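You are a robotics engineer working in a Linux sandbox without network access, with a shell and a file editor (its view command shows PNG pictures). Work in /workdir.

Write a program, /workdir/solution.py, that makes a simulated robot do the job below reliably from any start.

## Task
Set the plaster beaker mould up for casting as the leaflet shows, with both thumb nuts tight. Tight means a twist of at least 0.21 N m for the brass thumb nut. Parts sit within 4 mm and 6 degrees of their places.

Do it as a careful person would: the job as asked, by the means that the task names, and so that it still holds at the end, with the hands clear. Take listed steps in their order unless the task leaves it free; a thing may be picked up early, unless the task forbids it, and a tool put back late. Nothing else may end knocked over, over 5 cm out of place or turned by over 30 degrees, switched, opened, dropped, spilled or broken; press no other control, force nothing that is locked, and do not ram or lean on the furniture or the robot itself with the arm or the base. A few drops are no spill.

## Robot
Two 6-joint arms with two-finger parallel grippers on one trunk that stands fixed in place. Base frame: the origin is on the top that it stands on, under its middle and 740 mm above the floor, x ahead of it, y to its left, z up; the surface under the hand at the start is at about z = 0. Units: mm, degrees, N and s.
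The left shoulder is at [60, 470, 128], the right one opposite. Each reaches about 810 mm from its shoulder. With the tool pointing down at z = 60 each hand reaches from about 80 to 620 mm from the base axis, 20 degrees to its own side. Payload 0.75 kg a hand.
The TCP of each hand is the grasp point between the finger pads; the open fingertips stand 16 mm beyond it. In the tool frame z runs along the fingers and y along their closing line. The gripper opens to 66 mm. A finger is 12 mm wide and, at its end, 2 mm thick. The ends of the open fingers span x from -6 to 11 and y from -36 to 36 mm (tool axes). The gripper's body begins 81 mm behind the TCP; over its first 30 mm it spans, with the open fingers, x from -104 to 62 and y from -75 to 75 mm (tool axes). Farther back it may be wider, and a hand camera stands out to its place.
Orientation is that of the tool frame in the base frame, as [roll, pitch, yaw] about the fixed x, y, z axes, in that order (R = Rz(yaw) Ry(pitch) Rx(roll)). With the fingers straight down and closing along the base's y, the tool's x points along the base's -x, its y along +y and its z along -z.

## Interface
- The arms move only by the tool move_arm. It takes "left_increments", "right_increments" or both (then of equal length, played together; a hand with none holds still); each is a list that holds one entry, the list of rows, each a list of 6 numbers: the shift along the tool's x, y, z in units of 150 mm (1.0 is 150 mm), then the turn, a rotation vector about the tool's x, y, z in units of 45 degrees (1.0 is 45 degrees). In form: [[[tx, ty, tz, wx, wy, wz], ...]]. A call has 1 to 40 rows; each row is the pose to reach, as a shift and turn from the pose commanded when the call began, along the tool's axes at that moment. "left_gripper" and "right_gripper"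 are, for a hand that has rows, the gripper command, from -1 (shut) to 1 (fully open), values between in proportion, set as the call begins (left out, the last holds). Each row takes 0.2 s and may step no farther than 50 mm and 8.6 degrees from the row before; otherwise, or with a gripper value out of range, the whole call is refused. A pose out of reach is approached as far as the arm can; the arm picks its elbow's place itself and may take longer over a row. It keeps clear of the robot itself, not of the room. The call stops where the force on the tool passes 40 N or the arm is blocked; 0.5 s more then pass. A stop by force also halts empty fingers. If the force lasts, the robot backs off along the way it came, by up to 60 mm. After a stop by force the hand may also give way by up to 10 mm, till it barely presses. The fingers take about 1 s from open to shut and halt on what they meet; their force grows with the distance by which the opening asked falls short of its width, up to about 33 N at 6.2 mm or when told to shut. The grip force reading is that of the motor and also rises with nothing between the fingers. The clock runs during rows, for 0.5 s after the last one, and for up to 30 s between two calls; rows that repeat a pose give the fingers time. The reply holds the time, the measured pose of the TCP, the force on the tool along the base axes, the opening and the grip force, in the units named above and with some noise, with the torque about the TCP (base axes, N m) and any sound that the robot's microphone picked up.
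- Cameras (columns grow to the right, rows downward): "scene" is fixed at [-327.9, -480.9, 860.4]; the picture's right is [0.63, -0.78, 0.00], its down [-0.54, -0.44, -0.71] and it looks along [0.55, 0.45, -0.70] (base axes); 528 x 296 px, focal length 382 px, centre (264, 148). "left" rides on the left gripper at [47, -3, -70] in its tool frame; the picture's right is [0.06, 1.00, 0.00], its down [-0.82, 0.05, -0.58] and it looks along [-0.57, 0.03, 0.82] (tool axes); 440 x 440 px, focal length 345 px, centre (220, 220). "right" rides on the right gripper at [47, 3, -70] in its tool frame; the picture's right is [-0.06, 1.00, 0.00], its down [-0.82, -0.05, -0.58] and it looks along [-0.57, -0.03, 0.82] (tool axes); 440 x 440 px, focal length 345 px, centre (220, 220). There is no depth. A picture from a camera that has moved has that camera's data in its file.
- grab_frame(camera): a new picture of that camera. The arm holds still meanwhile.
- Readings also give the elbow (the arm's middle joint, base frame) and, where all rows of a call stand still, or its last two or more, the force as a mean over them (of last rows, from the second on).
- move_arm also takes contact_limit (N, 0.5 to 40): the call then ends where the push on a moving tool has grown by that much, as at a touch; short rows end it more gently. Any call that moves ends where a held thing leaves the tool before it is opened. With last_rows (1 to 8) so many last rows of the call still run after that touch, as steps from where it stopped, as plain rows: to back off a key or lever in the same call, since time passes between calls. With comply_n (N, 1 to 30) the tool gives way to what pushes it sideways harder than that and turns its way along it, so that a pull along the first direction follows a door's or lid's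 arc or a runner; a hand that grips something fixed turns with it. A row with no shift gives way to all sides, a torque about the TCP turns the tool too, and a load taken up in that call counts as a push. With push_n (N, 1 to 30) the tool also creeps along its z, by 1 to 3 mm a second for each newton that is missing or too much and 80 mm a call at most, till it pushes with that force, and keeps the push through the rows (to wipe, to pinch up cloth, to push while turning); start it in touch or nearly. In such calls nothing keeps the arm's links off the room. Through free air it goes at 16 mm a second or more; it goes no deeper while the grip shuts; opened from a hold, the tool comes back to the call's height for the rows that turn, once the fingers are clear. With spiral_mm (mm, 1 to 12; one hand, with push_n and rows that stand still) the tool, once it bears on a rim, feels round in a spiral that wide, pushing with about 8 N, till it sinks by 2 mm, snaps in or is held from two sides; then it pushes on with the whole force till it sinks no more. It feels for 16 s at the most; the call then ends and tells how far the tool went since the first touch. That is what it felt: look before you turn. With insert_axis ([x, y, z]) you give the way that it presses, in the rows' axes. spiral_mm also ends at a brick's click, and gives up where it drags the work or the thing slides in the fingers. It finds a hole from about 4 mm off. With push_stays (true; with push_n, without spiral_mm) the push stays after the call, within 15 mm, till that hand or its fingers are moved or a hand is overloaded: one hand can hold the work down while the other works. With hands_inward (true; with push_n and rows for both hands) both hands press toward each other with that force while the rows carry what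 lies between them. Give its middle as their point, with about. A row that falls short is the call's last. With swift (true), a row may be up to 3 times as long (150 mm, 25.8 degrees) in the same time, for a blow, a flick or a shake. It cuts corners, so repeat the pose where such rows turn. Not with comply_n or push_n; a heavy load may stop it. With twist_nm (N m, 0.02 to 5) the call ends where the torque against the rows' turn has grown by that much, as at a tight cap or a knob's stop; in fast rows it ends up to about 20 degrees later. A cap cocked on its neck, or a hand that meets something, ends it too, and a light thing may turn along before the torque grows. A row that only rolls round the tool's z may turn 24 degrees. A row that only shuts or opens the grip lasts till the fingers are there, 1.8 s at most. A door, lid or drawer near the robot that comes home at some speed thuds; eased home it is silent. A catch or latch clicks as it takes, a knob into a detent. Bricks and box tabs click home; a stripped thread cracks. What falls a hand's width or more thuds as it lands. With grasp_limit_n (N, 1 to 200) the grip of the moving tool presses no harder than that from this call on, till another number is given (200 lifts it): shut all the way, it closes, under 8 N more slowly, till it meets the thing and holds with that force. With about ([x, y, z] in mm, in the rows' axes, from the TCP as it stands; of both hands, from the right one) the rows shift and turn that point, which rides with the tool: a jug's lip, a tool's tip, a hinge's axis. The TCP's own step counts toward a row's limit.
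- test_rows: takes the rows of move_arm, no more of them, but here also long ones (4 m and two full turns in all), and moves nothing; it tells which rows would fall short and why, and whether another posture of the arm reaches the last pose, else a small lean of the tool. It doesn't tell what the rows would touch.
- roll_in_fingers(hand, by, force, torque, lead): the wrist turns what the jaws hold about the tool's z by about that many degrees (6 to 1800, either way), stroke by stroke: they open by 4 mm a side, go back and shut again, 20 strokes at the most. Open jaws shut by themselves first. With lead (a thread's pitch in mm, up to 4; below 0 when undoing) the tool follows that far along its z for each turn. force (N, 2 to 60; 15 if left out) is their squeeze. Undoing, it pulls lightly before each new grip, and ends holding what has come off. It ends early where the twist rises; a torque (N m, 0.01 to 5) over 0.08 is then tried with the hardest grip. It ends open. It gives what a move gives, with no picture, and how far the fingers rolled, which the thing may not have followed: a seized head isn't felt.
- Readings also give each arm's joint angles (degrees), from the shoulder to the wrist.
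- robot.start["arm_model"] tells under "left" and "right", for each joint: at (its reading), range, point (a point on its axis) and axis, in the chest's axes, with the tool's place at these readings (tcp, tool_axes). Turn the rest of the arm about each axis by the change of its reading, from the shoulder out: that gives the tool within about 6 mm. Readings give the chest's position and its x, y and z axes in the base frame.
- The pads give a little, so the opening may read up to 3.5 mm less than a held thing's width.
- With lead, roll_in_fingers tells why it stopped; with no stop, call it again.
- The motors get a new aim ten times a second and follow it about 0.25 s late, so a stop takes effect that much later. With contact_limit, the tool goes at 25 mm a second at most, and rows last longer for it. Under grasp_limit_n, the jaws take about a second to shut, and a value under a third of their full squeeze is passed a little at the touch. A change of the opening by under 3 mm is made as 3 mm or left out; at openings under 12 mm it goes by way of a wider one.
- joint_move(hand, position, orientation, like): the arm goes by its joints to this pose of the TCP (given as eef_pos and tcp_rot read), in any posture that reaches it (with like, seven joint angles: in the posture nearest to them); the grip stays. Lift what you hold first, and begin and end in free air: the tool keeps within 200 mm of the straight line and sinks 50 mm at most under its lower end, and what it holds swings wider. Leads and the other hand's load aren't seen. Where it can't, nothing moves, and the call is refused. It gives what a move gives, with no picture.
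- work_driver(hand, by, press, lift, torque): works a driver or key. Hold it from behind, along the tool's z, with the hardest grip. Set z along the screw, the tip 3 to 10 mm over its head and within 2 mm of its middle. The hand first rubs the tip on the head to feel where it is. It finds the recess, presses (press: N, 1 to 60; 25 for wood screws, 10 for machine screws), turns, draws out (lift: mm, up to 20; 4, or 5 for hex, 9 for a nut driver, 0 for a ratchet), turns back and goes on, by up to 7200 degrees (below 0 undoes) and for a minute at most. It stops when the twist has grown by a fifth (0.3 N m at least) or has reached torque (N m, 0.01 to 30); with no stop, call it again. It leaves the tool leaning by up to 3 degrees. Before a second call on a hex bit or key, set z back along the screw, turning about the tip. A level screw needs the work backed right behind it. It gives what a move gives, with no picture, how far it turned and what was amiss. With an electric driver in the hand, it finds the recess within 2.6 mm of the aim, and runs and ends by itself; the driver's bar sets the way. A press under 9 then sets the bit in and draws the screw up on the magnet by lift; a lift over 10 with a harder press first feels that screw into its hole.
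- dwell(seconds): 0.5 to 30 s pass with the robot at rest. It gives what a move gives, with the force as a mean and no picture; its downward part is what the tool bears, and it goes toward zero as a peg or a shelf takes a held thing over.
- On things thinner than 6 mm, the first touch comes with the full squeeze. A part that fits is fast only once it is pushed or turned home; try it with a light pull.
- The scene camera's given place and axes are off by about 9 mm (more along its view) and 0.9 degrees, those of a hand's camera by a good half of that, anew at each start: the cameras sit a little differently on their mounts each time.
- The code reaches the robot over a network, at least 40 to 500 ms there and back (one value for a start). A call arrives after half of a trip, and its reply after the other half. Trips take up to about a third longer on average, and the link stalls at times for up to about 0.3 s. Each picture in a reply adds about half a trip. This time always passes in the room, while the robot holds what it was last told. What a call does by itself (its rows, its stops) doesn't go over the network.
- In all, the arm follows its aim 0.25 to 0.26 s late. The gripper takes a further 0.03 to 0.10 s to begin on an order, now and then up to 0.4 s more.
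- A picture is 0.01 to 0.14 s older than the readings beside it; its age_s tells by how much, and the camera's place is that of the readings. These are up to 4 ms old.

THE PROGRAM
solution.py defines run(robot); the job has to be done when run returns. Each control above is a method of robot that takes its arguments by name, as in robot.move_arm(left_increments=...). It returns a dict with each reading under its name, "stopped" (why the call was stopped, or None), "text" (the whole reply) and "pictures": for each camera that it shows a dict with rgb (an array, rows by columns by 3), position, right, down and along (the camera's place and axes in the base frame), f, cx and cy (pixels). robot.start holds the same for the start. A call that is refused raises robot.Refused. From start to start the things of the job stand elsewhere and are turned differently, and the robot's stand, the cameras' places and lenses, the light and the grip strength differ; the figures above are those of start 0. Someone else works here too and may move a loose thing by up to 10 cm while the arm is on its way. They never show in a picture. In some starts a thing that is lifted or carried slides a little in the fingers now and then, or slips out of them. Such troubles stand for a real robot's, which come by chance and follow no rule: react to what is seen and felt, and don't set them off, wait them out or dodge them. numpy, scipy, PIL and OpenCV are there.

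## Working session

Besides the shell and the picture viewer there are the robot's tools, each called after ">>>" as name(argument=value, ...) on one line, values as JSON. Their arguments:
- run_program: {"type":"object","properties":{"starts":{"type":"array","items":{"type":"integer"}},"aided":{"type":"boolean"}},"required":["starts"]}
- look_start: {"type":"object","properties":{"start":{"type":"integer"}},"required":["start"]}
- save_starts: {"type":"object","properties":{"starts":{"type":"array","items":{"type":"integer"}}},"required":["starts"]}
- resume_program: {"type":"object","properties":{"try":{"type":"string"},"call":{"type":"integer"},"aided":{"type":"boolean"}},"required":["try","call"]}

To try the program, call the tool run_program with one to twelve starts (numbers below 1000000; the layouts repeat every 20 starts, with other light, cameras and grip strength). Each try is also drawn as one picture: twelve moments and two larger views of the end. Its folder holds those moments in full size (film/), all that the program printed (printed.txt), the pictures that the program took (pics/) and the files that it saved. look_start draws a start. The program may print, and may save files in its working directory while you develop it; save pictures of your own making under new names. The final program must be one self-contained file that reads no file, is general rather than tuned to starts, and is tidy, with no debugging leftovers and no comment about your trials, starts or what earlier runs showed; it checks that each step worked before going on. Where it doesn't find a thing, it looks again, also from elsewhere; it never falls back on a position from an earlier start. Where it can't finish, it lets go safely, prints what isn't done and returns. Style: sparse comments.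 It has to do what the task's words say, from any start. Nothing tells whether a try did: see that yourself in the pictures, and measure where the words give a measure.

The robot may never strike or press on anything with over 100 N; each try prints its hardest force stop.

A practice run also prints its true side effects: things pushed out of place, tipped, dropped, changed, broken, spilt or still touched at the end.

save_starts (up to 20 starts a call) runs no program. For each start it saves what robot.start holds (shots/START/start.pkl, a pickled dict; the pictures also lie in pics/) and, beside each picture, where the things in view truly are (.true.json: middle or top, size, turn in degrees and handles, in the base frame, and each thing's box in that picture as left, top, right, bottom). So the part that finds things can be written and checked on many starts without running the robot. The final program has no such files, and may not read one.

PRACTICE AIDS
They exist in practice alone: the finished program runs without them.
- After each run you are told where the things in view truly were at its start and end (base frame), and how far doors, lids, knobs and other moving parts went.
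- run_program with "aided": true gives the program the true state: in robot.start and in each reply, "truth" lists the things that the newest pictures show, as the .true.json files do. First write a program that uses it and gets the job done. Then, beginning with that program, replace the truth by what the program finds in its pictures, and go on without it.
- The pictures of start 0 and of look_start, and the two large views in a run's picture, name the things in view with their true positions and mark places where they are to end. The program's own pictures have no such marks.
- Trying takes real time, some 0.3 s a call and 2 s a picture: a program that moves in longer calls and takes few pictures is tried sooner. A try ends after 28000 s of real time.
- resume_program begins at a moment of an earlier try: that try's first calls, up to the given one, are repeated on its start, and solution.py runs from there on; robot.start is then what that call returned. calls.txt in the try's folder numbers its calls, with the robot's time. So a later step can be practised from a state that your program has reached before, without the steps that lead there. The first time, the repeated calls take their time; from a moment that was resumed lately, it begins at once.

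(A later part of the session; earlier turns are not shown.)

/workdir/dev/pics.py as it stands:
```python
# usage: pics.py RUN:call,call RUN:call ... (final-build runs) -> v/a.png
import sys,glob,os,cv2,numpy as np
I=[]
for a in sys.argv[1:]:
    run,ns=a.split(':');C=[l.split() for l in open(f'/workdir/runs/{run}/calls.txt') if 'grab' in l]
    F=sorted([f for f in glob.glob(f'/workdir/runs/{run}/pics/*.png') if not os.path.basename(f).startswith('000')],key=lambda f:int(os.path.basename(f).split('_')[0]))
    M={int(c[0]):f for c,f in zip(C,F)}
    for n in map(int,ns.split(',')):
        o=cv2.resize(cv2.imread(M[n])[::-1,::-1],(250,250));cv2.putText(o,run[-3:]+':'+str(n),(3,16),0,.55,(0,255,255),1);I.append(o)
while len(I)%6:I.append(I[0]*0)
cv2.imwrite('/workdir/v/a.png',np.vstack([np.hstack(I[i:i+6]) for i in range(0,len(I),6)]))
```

>>> run_program(starts=[270,271,272,273,274,275,276,277,278,279])

```text
start 270: the program ran to its end; ended at 1613 s after 868 calls; force stops 0; side effects: none; picture: runs/081_start270/film.png
truly, at the start (base frame, mm): mould clamp base middle [332.0, 90.0, 101.0], turned 83.0 degrees; plaster foot block middle [461.0, 393.0, 29.0], turned -86.0 degrees; plaster mould half middle [352.0, 365.0, 50.0], turned -90.0 degrees; plaster mould half middle [192.0, 305.0, 38.0], turned -90.0 degrees; mould hoop middle [490.0, -219.0, 21.0], turned -123.0 degrees; plaster pouring collar middle [475.0, 250.0, 28.0], turned -90.0 degrees; wooden clamp bar middle [195.0, -220.0, 16.0], turned 53.0 degrees; slip funnel middle [517.0, -9.0, 39.0], turned 141.0 degrees; brass thumb nut middle [311.0, -74.0, 21.0], turned -40.0 degrees; brass thumb nut middle [350.0, -237.0, 21.0], turned -61.0 degrees; mould board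 middle [375.0, 75.0, 6.0], turned -90.0 degrees; wooden funnel ring middle [465.0, -100.0, 24.0], turned -90.0 degrees; mould leaflet middle [640.0, 345.0, 133.0], turned -90.0 degrees
truly, at the end (base frame, mm): mould clamp base middle [331.0, 90.0, 101.0], turned 83.0 degrees; plaster foot block middle [332.0, 89.0, 50.0], turned -97.0 degrees; plaster mould half middle [354.0, 86.0, 91.0], turned -97.0 degrees; plaster mould half middle [310.0, 91.0, 91.0], turned 83.0 degrees; mould hoop middle [332.0, 88.0, 112.0], turned -97.0 degrees; plaster pouring collar middle [331.0, 88.0, 137.0], turned -115.0 degrees; wooden clamp bar middle [331.0, 89.0, 159.0], turned -97.0 degrees; slip funnel middle [329.0, 90.0, 172.0], turned 161.0 degrees; brass thumb nut middle [342.0, 177.0, 174.0], turned -25.0 degrees; brass thumb nut middle [320.0, 3.0, 174.0], turned 64.0 degrees; orange t-shirt middle [359.0, 621.0, 35.0], its own corners (two of the hem, then the upper outer ends) [[279.0, 626.0, 2.0], [356.0, 645.0, 2.0], [376.0, 521.0, 1.0], [299.0, 693.0, 3.0]], the middle of its top edge [452.0, 569.0, 2.0], 18% lying open; mould leaflet middle [640.0, 345.0, 133.0], turned -90.0 degrees
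The mould is set up.

start 271: the program ran to its end; ended at 1576 s after 927 calls; force stops 0; side effects: none; picture: runs/081_start271/film.png
truly, at the start (base frame, mm): mould clamp base middle [312.0, 17.0, 101.0], turned -21.0 degrees; plaster foot block middle [451.0, 344.0, 29.0], turned -5.0 degrees; plaster mould half middle [352.0, 315.0, 50.0], turned -90.0 degrees; plaster mould half middle [191.0, 274.0, 45.0], turned -71.0 degrees; mould hoop middle [490.0, -338.0, 19.0], turned 165.0 degrees; plaster pouring collar middle [394.0, 209.0, 28.0], turned -100.0 degrees; wooden clamp bar middle [186.0, -194.0, 15.0], turned 175.0 degrees; slip funnel middle [506.0, -20.0, 39.0], turned 82.0 degrees; brass thumb nut middle [377.0, -179.0, 21.0], turned 114.0 degrees; brass thumb nut middle [352.0, -275.0, 21.0], turned 90.0 degrees; mould board middle [375.0, 25.0, 6.0], turned -90.0 degrees; wooden funnel ring middle [465.0, -150.0, 24.0], turned -90.0 degrees; mould leaflet middle [640.0, 295.0, 133.0], turned -90.0 degrees
truly, at the end (base frame, mm): mould clamp base middle [313.0, 17.0, 101.0], turned -21.0 degrees; plaster foot block middle [313.0, 17.0, 50.0], turned -21.0 degrees; plaster mould half middle [305.0, -4.0, 91.0], turned 160.0 degrees; plaster mould half middle [320.0, 37.0, 91.0], turned -20.0 degrees; mould hoop middle [313.0, 16.0, 112.0], turned -21.0 degrees; plaster pouring collar middle [312.0, 17.0, 137.0], turned -121.0 degrees; wooden clamp bar middle [312.0, 18.0, 159.0], turned -21.0 degrees; slip funnel middle [313.0, 16.0, 172.0], turned 100.0 degrees; brass thumb nut middle [395.0, -14.0, 174.0], turned -49.0 degrees; brass thumb nut middle [231.0, 48.0, 174.0], turned -6.0 degrees; orange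 t-shirt middle [359.0, 571.0, 35.0], its own corners (two of the hem, then the upper outer ends) [[279.0, 576.0, 2.0], [356.0, 595.0, 2.0], [376.0, 471.0, 1.0], [299.0, 643.0, 3.0]], the middle of its top edge [452.0, 519.0, 2.0], 18% lying open
The mould is set up.

start 272: the program ran to its end; ended at 1477 s after 834 calls; force stops 0; side effects: none; picture: runs/081_start272/film.png
truly, at the start (base frame, mm): mould clamp base middle [266.0, -14.0, 101.0], turned 73.0 degrees; plaster foot block middle [425.0, 327.0, 29.0], turned -178.0 degrees; plaster mould half middle [302.0, 315.0, 50.0], turned -90.0 degrees; plaster mould half middle [172.0, 316.0, 50.0], turned -102.0 degrees; mould hoop middle [401.0, -305.0, 21.0], turned -19.0 degrees; plaster pouring collar middle [390.0, 191.0, 28.0], turned -94.0 degrees; wooden clamp bar middle [122.0, -215.0, 15.0], turned 22.0 degrees; slip funnel middle [415.0, -150.0, 43.0], turned -90.0 degrees; brass thumb nut middle [403.0, 21.0, 21.0], turned 3.0 degrees; brass thumb nut middle [264.0, -226.0, 21.0], turned 108.0 degrees; mould board middle [325.0, 25.0, 6.0], turned -90.0 degrees; wooden funnel ring middle [415.0, -150.0, 24.0], turned -90.0 degrees; mould leaflet middle [590.0, 295.0, 133.0], turned -90.0 degrees
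truly, at the end (base frame, mm): mould clamp base middle [266.0, -15.0, 101.0], turned 72.0 degrees; plaster foot block middle [267.0, -15.0, 50.0], turned -109.0 degrees; plaster mould half middle [246.0, -7.0, 91.0], turned 70.0 degrees; plaster mould half middle [287.0, -21.0, 91.0], turned -110.0 degrees; mould hoop middle [266.0, -14.0, 112.0], turned -109.0 degrees; plaster pouring collar middle [265.0, -14.0, 137.0], turned -129.0 degrees; wooden clamp bar middle [266.0, -16.0, 159.0], turned 73.0 degrees; slip funnel middle [266.0, -15.0, 172.0], turned -59.0 degrees; brass thumb nut middle [240.0, -99.0, 174.0], turned -6.0 degrees; brass thumb nut middle [293.0, 69.0, 174.0], turned 114.0 degrees; orange t-shirt middle [309.0, 571.0, 35.0], its own corners (two of the hem, then the upper outer ends) [[229.0, 576.0, 2.0], [306.0, 595.0, 2.0], [326.0, 471.0, 1.0], [249.0, 643.0, 3.0]], the middle of its top edge [402.0, 519.0, 2.0], 18% lying open; mould leaflet middle [590.0, 295.0, 133.0], turned -90.0 degrees
The mould is set up.

start 273: the program ran to its end; ended at 1462 s after 893 calls; force stops 0; side effects: none; picture: runs/081_start273/film.png
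truly, at the start (base frame, mm): mould clamp base middle [296.0, 4.0, 101.0], turned -1.0 degrees; plaster foot block middle [400.0, 312.0, 29.0], turned -90.0 degrees; plaster mould half middle [305.0, 356.0, 50.0], turned 81.0 degrees; plaster mould half middle [163.0, 268.0, 50.0], turned 168.0 degrees; mould hoop middle [455.0, -333.0, 18.0], turned -165.0 degrees; plaster pouring collar middle [315.0, 177.0, 28.0], turned -145.0 degrees; wooden clamp bar middle [137.0, -213.0, 15.0], turned 118.0 degrees; slip funnel middle [407.0, -153.0, 43.0], turned -90.0 degrees; brass thumb nut middle [276.0, -101.0, 21.0], turned -107.0 degrees; brass thumb nut middle [328.0, -292.0, 21.0], turned -91.0 degrees; wooden funnel ring middle [407.0, -153.0, 24.0], turned -90.0 degrees; mould board middle [316.0, 22.0, 6.0], turned -90.0 degrees; mould leaflet middle [599.0, 320.0, 133.0], turned -90.0 degrees
truly, at the end (base frame, mm): mould clamp base middle [298.0, 4.0, 101.0], turned -1.0 degrees; plaster foot block middle [299.0, 4.0, 50.0], turned 179.0 degrees; plaster mould half middle [300.0, 26.0, 91.0], turned -1.0 degrees; plaster mould half middle [300.0, -18.0, 91.0], turned 179.0 degrees; mould hoop middle [300.0, 4.0, 113.0], turned 179.0 degrees; plaster pouring collar middle [300.0, 4.0, 137.0], turned -167.0 degrees; wooden clamp bar middle [299.0, 4.0, 159.0], turned -1.0 degrees; slip funnel middle [297.0, 4.0, 172.0], turned -59.0 degrees; brass thumb nut middle [210.0, 7.0, 174.0], turned -107.0 degrees; brass thumb nut middle [386.0, 2.0, 174.0], turned -26.0 degrees; orange t-shirt middle [309.0, 571.0, 35.0], its own corners (two of the hem, then the upper outer ends) [[229.0, 576.0, 2.0], [306.0, 595.0, 2.0], [326.0, 471.0, 1.0], [249.0, 643.0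, 3.0]], the middle of its top edge [402.0, 519.0, 2.0], 18% lying open; mould leaflet middle [599.0, 320.0, 133.0], turned -90.0 degrees
The mould is set up.

start 274: the program ran to its end; ended at 1454 s after 884 calls; force stops 0; side effects: none; picture: runs/081_start274/film.png
truly, at the start (base frame, mm): mould clamp base middle [375.0, -25.0, 101.0], turned -90.0 degrees; plaster foot block middle [460.0, 265.0, 29.0], turned -90.0 degrees; plaster mould half middle [344.0, 354.0, 48.0], turned -93.0 degrees; plaster mould half middle [201.0, 286.0, 47.0], turned 147.0 degrees; mould hoop middle [440.0, -363.0, 21.0], turned 78.0 degrees; plaster pouring collar middle [359.0, 146.0, 28.0], turned -26.0 degrees; wooden clamp bar middle [210.0, -250.0, 17.0], turned 50.0 degrees; slip funnel middle [465.0, -200.0, 43.0], turned -90.0 degrees; brass thumb nut middle [506.0, -87.0, 21.0], turned 13.0 degrees; brass thumb nut middle [334.0, -324.0, 21.0], turned 72.0 degrees; mould board middle [375.0, -25.0, 6.0], turned -90.0 degrees; wooden funnel ring middle [465.0, -200.0, 24.0], turned -90.0 degrees; mould leaflet middle [640.0, 245.0, 133.0], turned -90.0 degrees
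truly, at the end (base frame, mm): mould clamp base middle [375.0, -26.0, 101.0], turned -90.0 degrees; plaster foot block middle [375.0, -27.0, 50.0], turned -91.0 degrees; plaster mould half middle [397.0, -28.0, 91.0], turned -93.0 degrees; plaster mould half middle [353.0, -26.0, 91.0], turned 87.0 degrees; mould hoop middle [375.0, -27.0, 111.0], turned -93.0 degrees; plaster pouring collar middle [376.0, -27.0, 137.0], turned 14.0 degrees; wooden clamp bar middle [374.0, -27.0, 159.0], turned -90.0 degrees; slip funnel middle [374.0, -26.0, 172.0], turned -96.0 degrees; brass thumb nut middle [375.0, -114.0, 174.0], turned 14.0 degrees; brass thumb nut middle [376.0, 62.0, 174.0], turned 124.0 degrees; orange t-shirt middle [359.0, 521.0, 35.0], its own corners (two of the hem, then the upper outer ends) [[279.0, 526.0, 2.0], [356.0, 545.0, 2.0], [376.0, 421.0, 1.0], [299.0, 593.0, 3.0]], the middle of its top edge [452.0, 469.0, 2.0], 18% lying open; wooden funnel ring middle [465.0, -200.0, 24.0], turned -90.0 degrees
The mould is set up.

start 275: the program ran to its end; ended at 1927 s after 1019 calls; force stops 0; side effects: none; picture: runs/081_start275/film.png
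truly, at the start (base frame, mm): mould clamp base middle [368.0, 146.0, 101.0], turned 156.0 degrees; plaster foot block middle [460.0, 365.0, 29.0], turned -90.0 degrees; plaster mould half middle [352.0, 365.0, 50.0], turned -90.0 degrees; plaster mould half middle [242.0, 430.0, 50.0], turned -71.0 degrees; mould hoop middle [446.0, -308.0, 19.0], turned -26.0 degrees; plaster pouring collar middle [495.0, -24.0, 28.0], turned 176.0 degrees; wooden clamp bar middle [200.0, -196.0, 16.0], turned 48.0 degrees; slip funnel middle [465.0, -100.0, 43.0], turned -90.0 degrees; brass thumb nut middle [403.0, -118.0, 21.0], turned 82.0 degrees; brass thumb nut middle [319.0, -223.0, 21.0], turned 11.0 degrees; mould board middle [375.0, 75.0, 6.0], turned -90.0 degrees; wooden funnel ring middle [465.0, -100.0, 24.0], turned -90.0 degrees; mould leaflet middle [640.0, 345.0, 133.0], turned -90.0 degrees
truly, at the end (base frame, mm): mould clamp base middle [371.0, 144.0, 101.0], turned 156.0 degrees; plaster foot block middle [371.0, 143.0, 50.0], turned 156.0 degrees; plaster mould half middle [363.0, 123.0, 91.0], turned 155.0 degrees; plaster mould half middle [381.0, 163.0, 91.0], turned -24.0 degrees; mould hoop middle [372.0, 143.0, 112.0], turned 155.0 degrees; plaster pouring collar middle [372.0, 142.0, 137.0], turned -170.0 degrees; wooden clamp bar middle [370.0, 145.0, 159.0], turned 156.0 degrees; slip funnel middle [370.0, 146.0, 172.0], turned -64.0 degrees; brass thumb nut middle [451.0, 108.0, 174.0], turned -136.0 degrees; brass thumb nut middle [290.0, 181.0, 174.0], turned 60.0 degrees; orange t-shirt middle [359.0, 621.0, 35.0], its own corners (two of the hem, then the upper outer ends) [[279.0, 626.0, 2.0], [356.0, 645.0, 2.0], [376.0, 521.0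, 1.0], [299.0, 693.0, 3.0]], the middle of its top edge [452.0, 569.0, 2.0], 18% lying open; mould leaflet middle [640.0, 345.0, 133.0], turned -90.0 degrees
The mould is set up.

start 276: the program ran to its end; ended at 1589 s after 898 calls; force stops 0; side effects: none; picture: runs/081_start276/film.png
truly, at the start (base frame, mm): mould clamp base middle [277.0, 47.0, 101.0], turned 11.0 degrees; plaster foot block middle [410.0, 315.0, 29.0], turned -90.0 degrees; plaster mould half middle [302.0, 315.0, 50.0], turned -90.0 degrees; plaster mould half middle [123.0, 318.0, 43.0], turned 71.0 degrees; mould hoop middle [421.0, -357.0, 19.0], turned -75.0 degrees; plaster pouring collar middle [352.0, 198.0, 28.0], turned -29.0 degrees; wooden clamp bar middle [203.0, -297.0, 18.0], turned 5.0 degrees; slip funnel middle [452.0, -33.0, 39.0], turned 113.0 degrees; brass thumb nut middle [304.0, -132.0, 21.0], turned -109.0 degrees; brass thumb nut middle [311.0, -211.0, 21.0], turned 131.0 degrees; mould board middle [325.0, 25.0, 6.0], turned -90.0 degrees; wooden funnel ring middle [415.0, -150.0, 24.0], turned -90.0 degrees; mould leaflet middle [597.0, 290.0, 133.0], turned -91.0 degrees
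truly, at the end (base frame, mm): mould clamp base middle [277.0, 47.0, 101.0], turned 11.0 degrees; plaster foot block middle [278.0, 47.0, 50.0], turned -169.0 degrees; plaster mould half middle [275.0, 69.0, 91.0], turned 10.0 degrees; plaster mould half middle [283.0, 26.0, 91.0], turned -170.0 degrees; mould hoop middle [279.0, 47.0, 113.0], turned 10.0 degrees; plaster pouring collar middle [279.0, 48.0, 137.0], turned -53.0 degrees; wooden clamp bar middle [278.0, 47.0, 159.0], turned -169.0 degrees; slip funnel middle [277.0, 46.0, 172.0], turned 127.0 degrees; brass thumb nut middle [191.0, 31.0, 174.0], turned -46.0 degrees; brass thumb nut middle [364.0, 64.0, 174.0], turned -92.0 degrees; orange t-shirt middle [309.0, 571.0, 35.0], its own corners (two of the hem, then the upper outer ends) [[229.0, 576.0, 2.0], [306.0, 595.0, 2.0], [326.0, 471.0, 1.0], [249.0, 643.0, 3.0]], the middle of its top edge [402.0, 519.0, 2.0], 18% lying open; mould leaflet middle [597.0, 290.0, 133.0], turned -91.0 degrees; wooden funnel ring middle [415.0, -150.0, 24.0], turned -90.0 degrees
The mould is set up.

start 277: the program ran to its end; ended at 1448 s after 869 calls; force stops 0; side effects: none; picture: runs/081_start277/film.png
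truly, at the start (base frame, mm): mould clamp base middle [334.0, 41.0, 101.0], turned -93.0 degrees; plaster foot block middle [410.0, 315.0, 29.0], turned -90.0 degrees; plaster mould half middle [268.0, 354.0, 50.0], turned 107.0 degrees; plaster mould half middle [168.0, 251.0, 50.0], turned -90.0 degrees; mould hoop middle [350.0, -360.0, 19.0], turned 156.0 degrees; plaster pouring collar middle [367.0, 205.0, 28.0], turned 90.0 degrees; wooden clamp bar middle [113.0, -185.0, 14.0], turned -32.0 degrees; slip funnel middle [282.0, -129.0, 39.0], turned 113.0 degrees; brass thumb nut middle [464.0, 49.0, 21.0], turned 85.0 degrees; brass thumb nut middle [428.0, -225.0, 21.0], turned 116.0 degrees; mould board middle [325.0, 25.0, 6.0], turned -90.0 degrees; wooden funnel ring middle [415.0, -150.0, 24.0], turned -90.0 degrees; mould leaflet middle [595.0, 310.0, 133.0], turned -91.0 degrees
truly, at the end (base frame, mm): mould clamp base middle [334.0, 42.0, 101.0], turned -93.0 degrees; plaster foot block middle [334.0, 42.0, 50.0], turned -92.0 degrees; plaster mould half middle [356.0, 42.0, 91.0], turned -92.0 degrees; plaster mould half middle [312.0, 43.0, 91.0], turned 88.0 degrees; mould hoop middle [334.0, 43.0, 112.0], turned -92.0 degrees; plaster pouring collar middle [334.0, 42.0, 137.0], turned 69.0 degrees; wooden clamp bar middle [333.0, 41.0, 159.0], turned -93.0 degrees; slip funnel middle [334.0, 42.0, 172.0], turned 81.0 degrees; brass thumb nut middle [329.0, -46.0, 174.0], turned 103.0 degrees; brass thumb nut middle [338.0, 130.0, 174.0], turned 40.0 degrees; orange t-shirt middle [309.0, 571.0, 35.0], its own corners (two of the hem, then the upper outer ends) [[229.0, 576.0, 2.0], [306.0, 595.0, 2.0], [326.0, 471.0, 1.0], [249.0,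 643.0, 3.0]], the middle of its top edge [402.0, 519.0, 2.0], 18% lying open; mould leaflet middle [595.0, 310.0, 133.0], turned -91.0 degrees; wooden funnel ring middle [415.0, -150.0, 24.0], turned -90.0 degrees
The mould is set up.

start 278: the program ran to its end; ended at 1601 s after 869 calls; force stops 0; side effects: none; picture: runs/081_start278/film.png
truly, at the start (base frame, mm): mould clamp base middle [315.0, 36.0, 101.0], turned -89.0 degrees; plaster foot block middle [394.0, 327.0, 29.0], turned -89.0 degrees; plaster mould half middle [286.0, 325.0, 50.0], turned -89.0 degrees; plaster mould half middle [158.0, 259.0, 50.0], turned 128.0 degrees; mould hoop middle [454.0, -327.0, 18.0], turned -77.0 degrees; plaster pouring collar middle [411.0, 213.0, 28.0], turned -89.0 degrees; wooden clamp bar middle [165.0, -248.0, 18.0], turned 58.0 degrees; slip funnel middle [439.0, 19.0, 39.0], turned -81.0 degrees; brass thumb nut middle [423.0, 105.0, 21.0], turned 102.0 degrees; brass thumb nut middle [315.0, -215.0, 21.0], turned -87.0 degrees; mould board middle [315.0, 36.0, 6.0], turned -89.0 degrees; wooden funnel ring middle [409.0, -138.0, 24.0], turned -89.0 degrees; mould leaflet middle [590.0, 295.0, 133.0], turned -90.0 degrees
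truly, at the end (base frame, mm): mould clamp base middle [315.0, 36.0, 101.0], turned -89.0 degrees; plaster foot block middle [315.0, 35.0, 50.0], turned -89.0 degrees; plaster mould half middle [292.0, 35.0, 91.0], turned 91.0 degrees; plaster mould half middle [336.0, 35.0, 91.0], turned -90.0 degrees; mould hoop middle [314.0, 35.0, 112.0], turned 91.0 degrees; plaster pouring collar middle [315.0, 37.0, 137.0], turned -120.0 degrees; wooden clamp bar middle [314.0, 35.0, 159.0], turned -89.0 degrees; slip funnel middle [313.0, 34.0, 172.0], turned -96.0 degrees; brass thumb nut middle [316.0, -52.0, 174.0], turned 155.0 degrees; brass thumb nut middle [313.0, 124.0, 174.0], turned -72.0 degrees; orange t-shirt middle [309.0, 571.0, 35.0], its own corners (two of the hem, then the upper outer ends) [[229.0, 576.0, 2.0], [306.0, 595.0, 2.0], [326.0, 471.0, 1.0], [249.0, 643.0, 3.0]], the middle of its top edge [402.0, 519.0, 2.0], 18% lying open; mould leaflet middle [590.0, 295.0, 133.0], turned -90.0 degrees
The mould is set up.

start 279: the program ran to its end; ended at 1671 s after 929 calls; force stops 0; side effects: none; picture: runs/081_start279/film.png
truly, at the start (base frame, mm): mould clamp base middle [307.0, 17.0, 101.0], turned -25.0 degrees; plaster foot block middle [410.0, 315.0, 29.0], turned -90.0 degrees; plaster mould half middle [306.0, 387.0, 50.0], turned -75.0 degrees; plaster mould half middle [174.0, 243.0, 50.0], turned 26.0 degrees; mould hoop middle [452.0, -344.0, 19.0], turned 139.0 degrees; plaster pouring collar middle [425.0, 200.0, 28.0], turned -90.0 degrees; wooden clamp bar middle [210.0, -220.0, 18.0], turned -90.0 degrees; slip funnel middle [415.0, -150.0, 43.0], turned -90.0 degrees; brass thumb nut middle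 [272.0, -140.0, 21.0], turned 162.0 degrees; brass thumb nut middle [323.0, -266.0, 21.0], turned -39.0 degrees; wooden funnel ring middle [415.0, -150.0, 24.0], turned -90.0 degrees; mould board middle [325.0, 25.0, 6.0], turned -90.0 degrees; mould leaflet middle [596.0, 309.0, 133.0], turned -91.0 degrees
truly, at the end (base frame, mm): mould clamp base middle [307.0, 16.0, 101.0], turned -25.0 degrees; plaster foot block middle [307.0, 16.0, 50.0], turned 154.0 degrees; plaster mould half middle [299.0, -4.0, 91.0], turned 155.0 degrees; plaster mould half middle [317.0, 35.0, 91.0], turned -25.0 degrees; mould hoop middle [308.0, 15.0, 112.0], turned -25.0 degrees; plaster pouring collar middle [308.0, 16.0, 137.0], turned -146.0 degrees; wooden clamp bar middle [306.0, 17.0, 159.0], turned -25.0 degrees; slip funnel middle [305.0, 16.0, 172.0], turned -67.0 degrees; brass thumb nut middle [386.0, -22.0, 174.0], turned 52.0 degrees; brass thumb nut middle [227.0, 53.0, 174.0], turned -11.0 degrees; orange t-shirt middle [309.0, 571.0, 35.0], its own corners (two of the hem, then the upper outer ends) [[229.0, 576.0, 2.0], [306.0, 595.0, 2.0], [326.0, 471.0, 1.0], [249.0, 643.0, 3.0]], the middle of its top edge [402.0, 519.0, 2.0], 18% lying open; mould leaflet middle [596.0, 309.0, 133.0], turned -91.0 degrees; wooden funnel ring middle [415.0, -150.0, 24.0], turned -90.0 degrees
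The mould is set up.
```

```bash
cd /workdir; cmp solution.py dev/solution_081.py && echo same; for r in runs/081_start27*; do echo $r $(grep joint_move $r/calls.txt | awk '{print $1}' | tr '\n' ' '); done; sed -n 1,6p runs/081_start275/calls.txt; ls runs/081_start275
```

```text
same
runs/081_start270 2 4
runs/081_start271 2 4
runs/081_start272 2 4
runs/081_start273 2 4
runs/081_start274 2 4 394 678
runs/081_start275 2 4
runs/081_start276 2 4
runs/081_start277 2 4
runs/081_start278 2 4
runs/081_start279 2 4
1 4.3 s move_arm
2 5.4 s joint_move
3 9.7 s move_arm
4 10.7 s joint_move
5 13.2 s move_arm
6 13.6 s grab_frame
calls.txt
film
film.png
pics
printed.txt
solution.py
```

View /workdir/runs/081_start275/film.png

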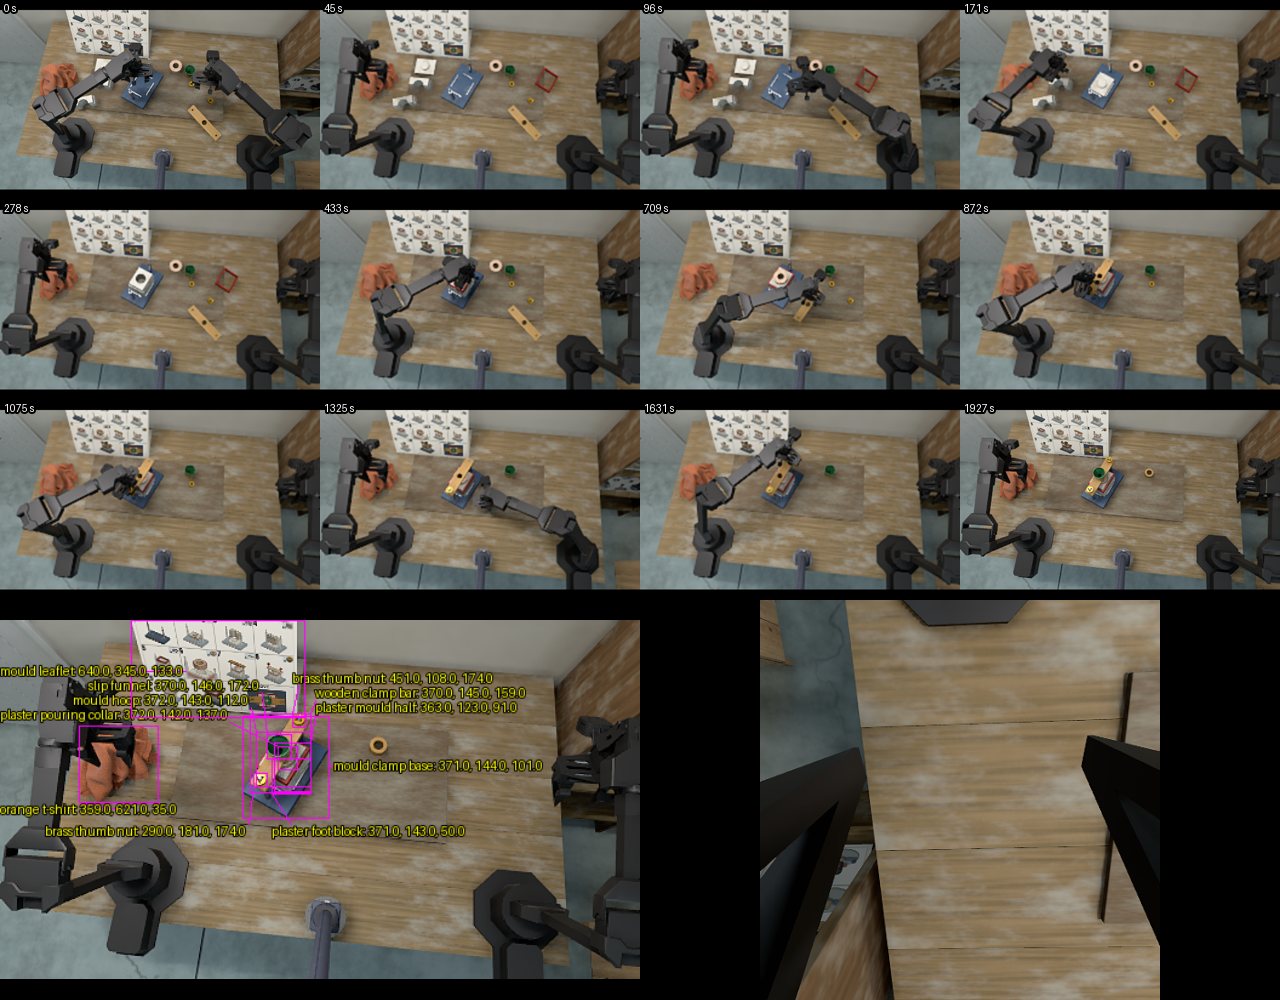

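```bash
cd /workdir && A=$(grep grab runs/081_start274/calls.txt | awk '$1>380&&$1<412||$1>664&&$1<698{printf "%s,",$1}'); echo $A; python3 dev/pics.py 081_start274:${A%,}
```

```text
381,384,386,396,398,400,402,404,406,408,410,670,675,680,
```

View /workdir/v/a.png

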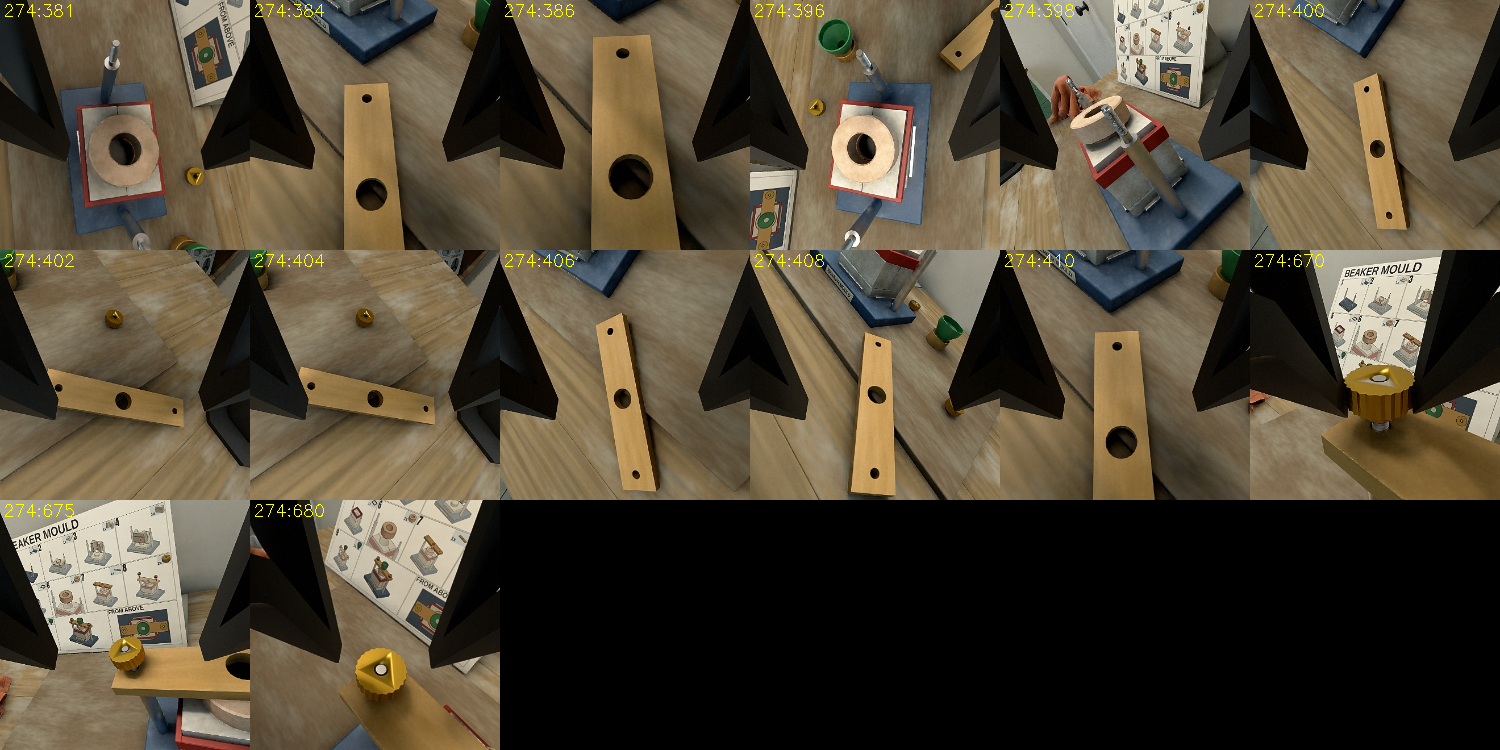

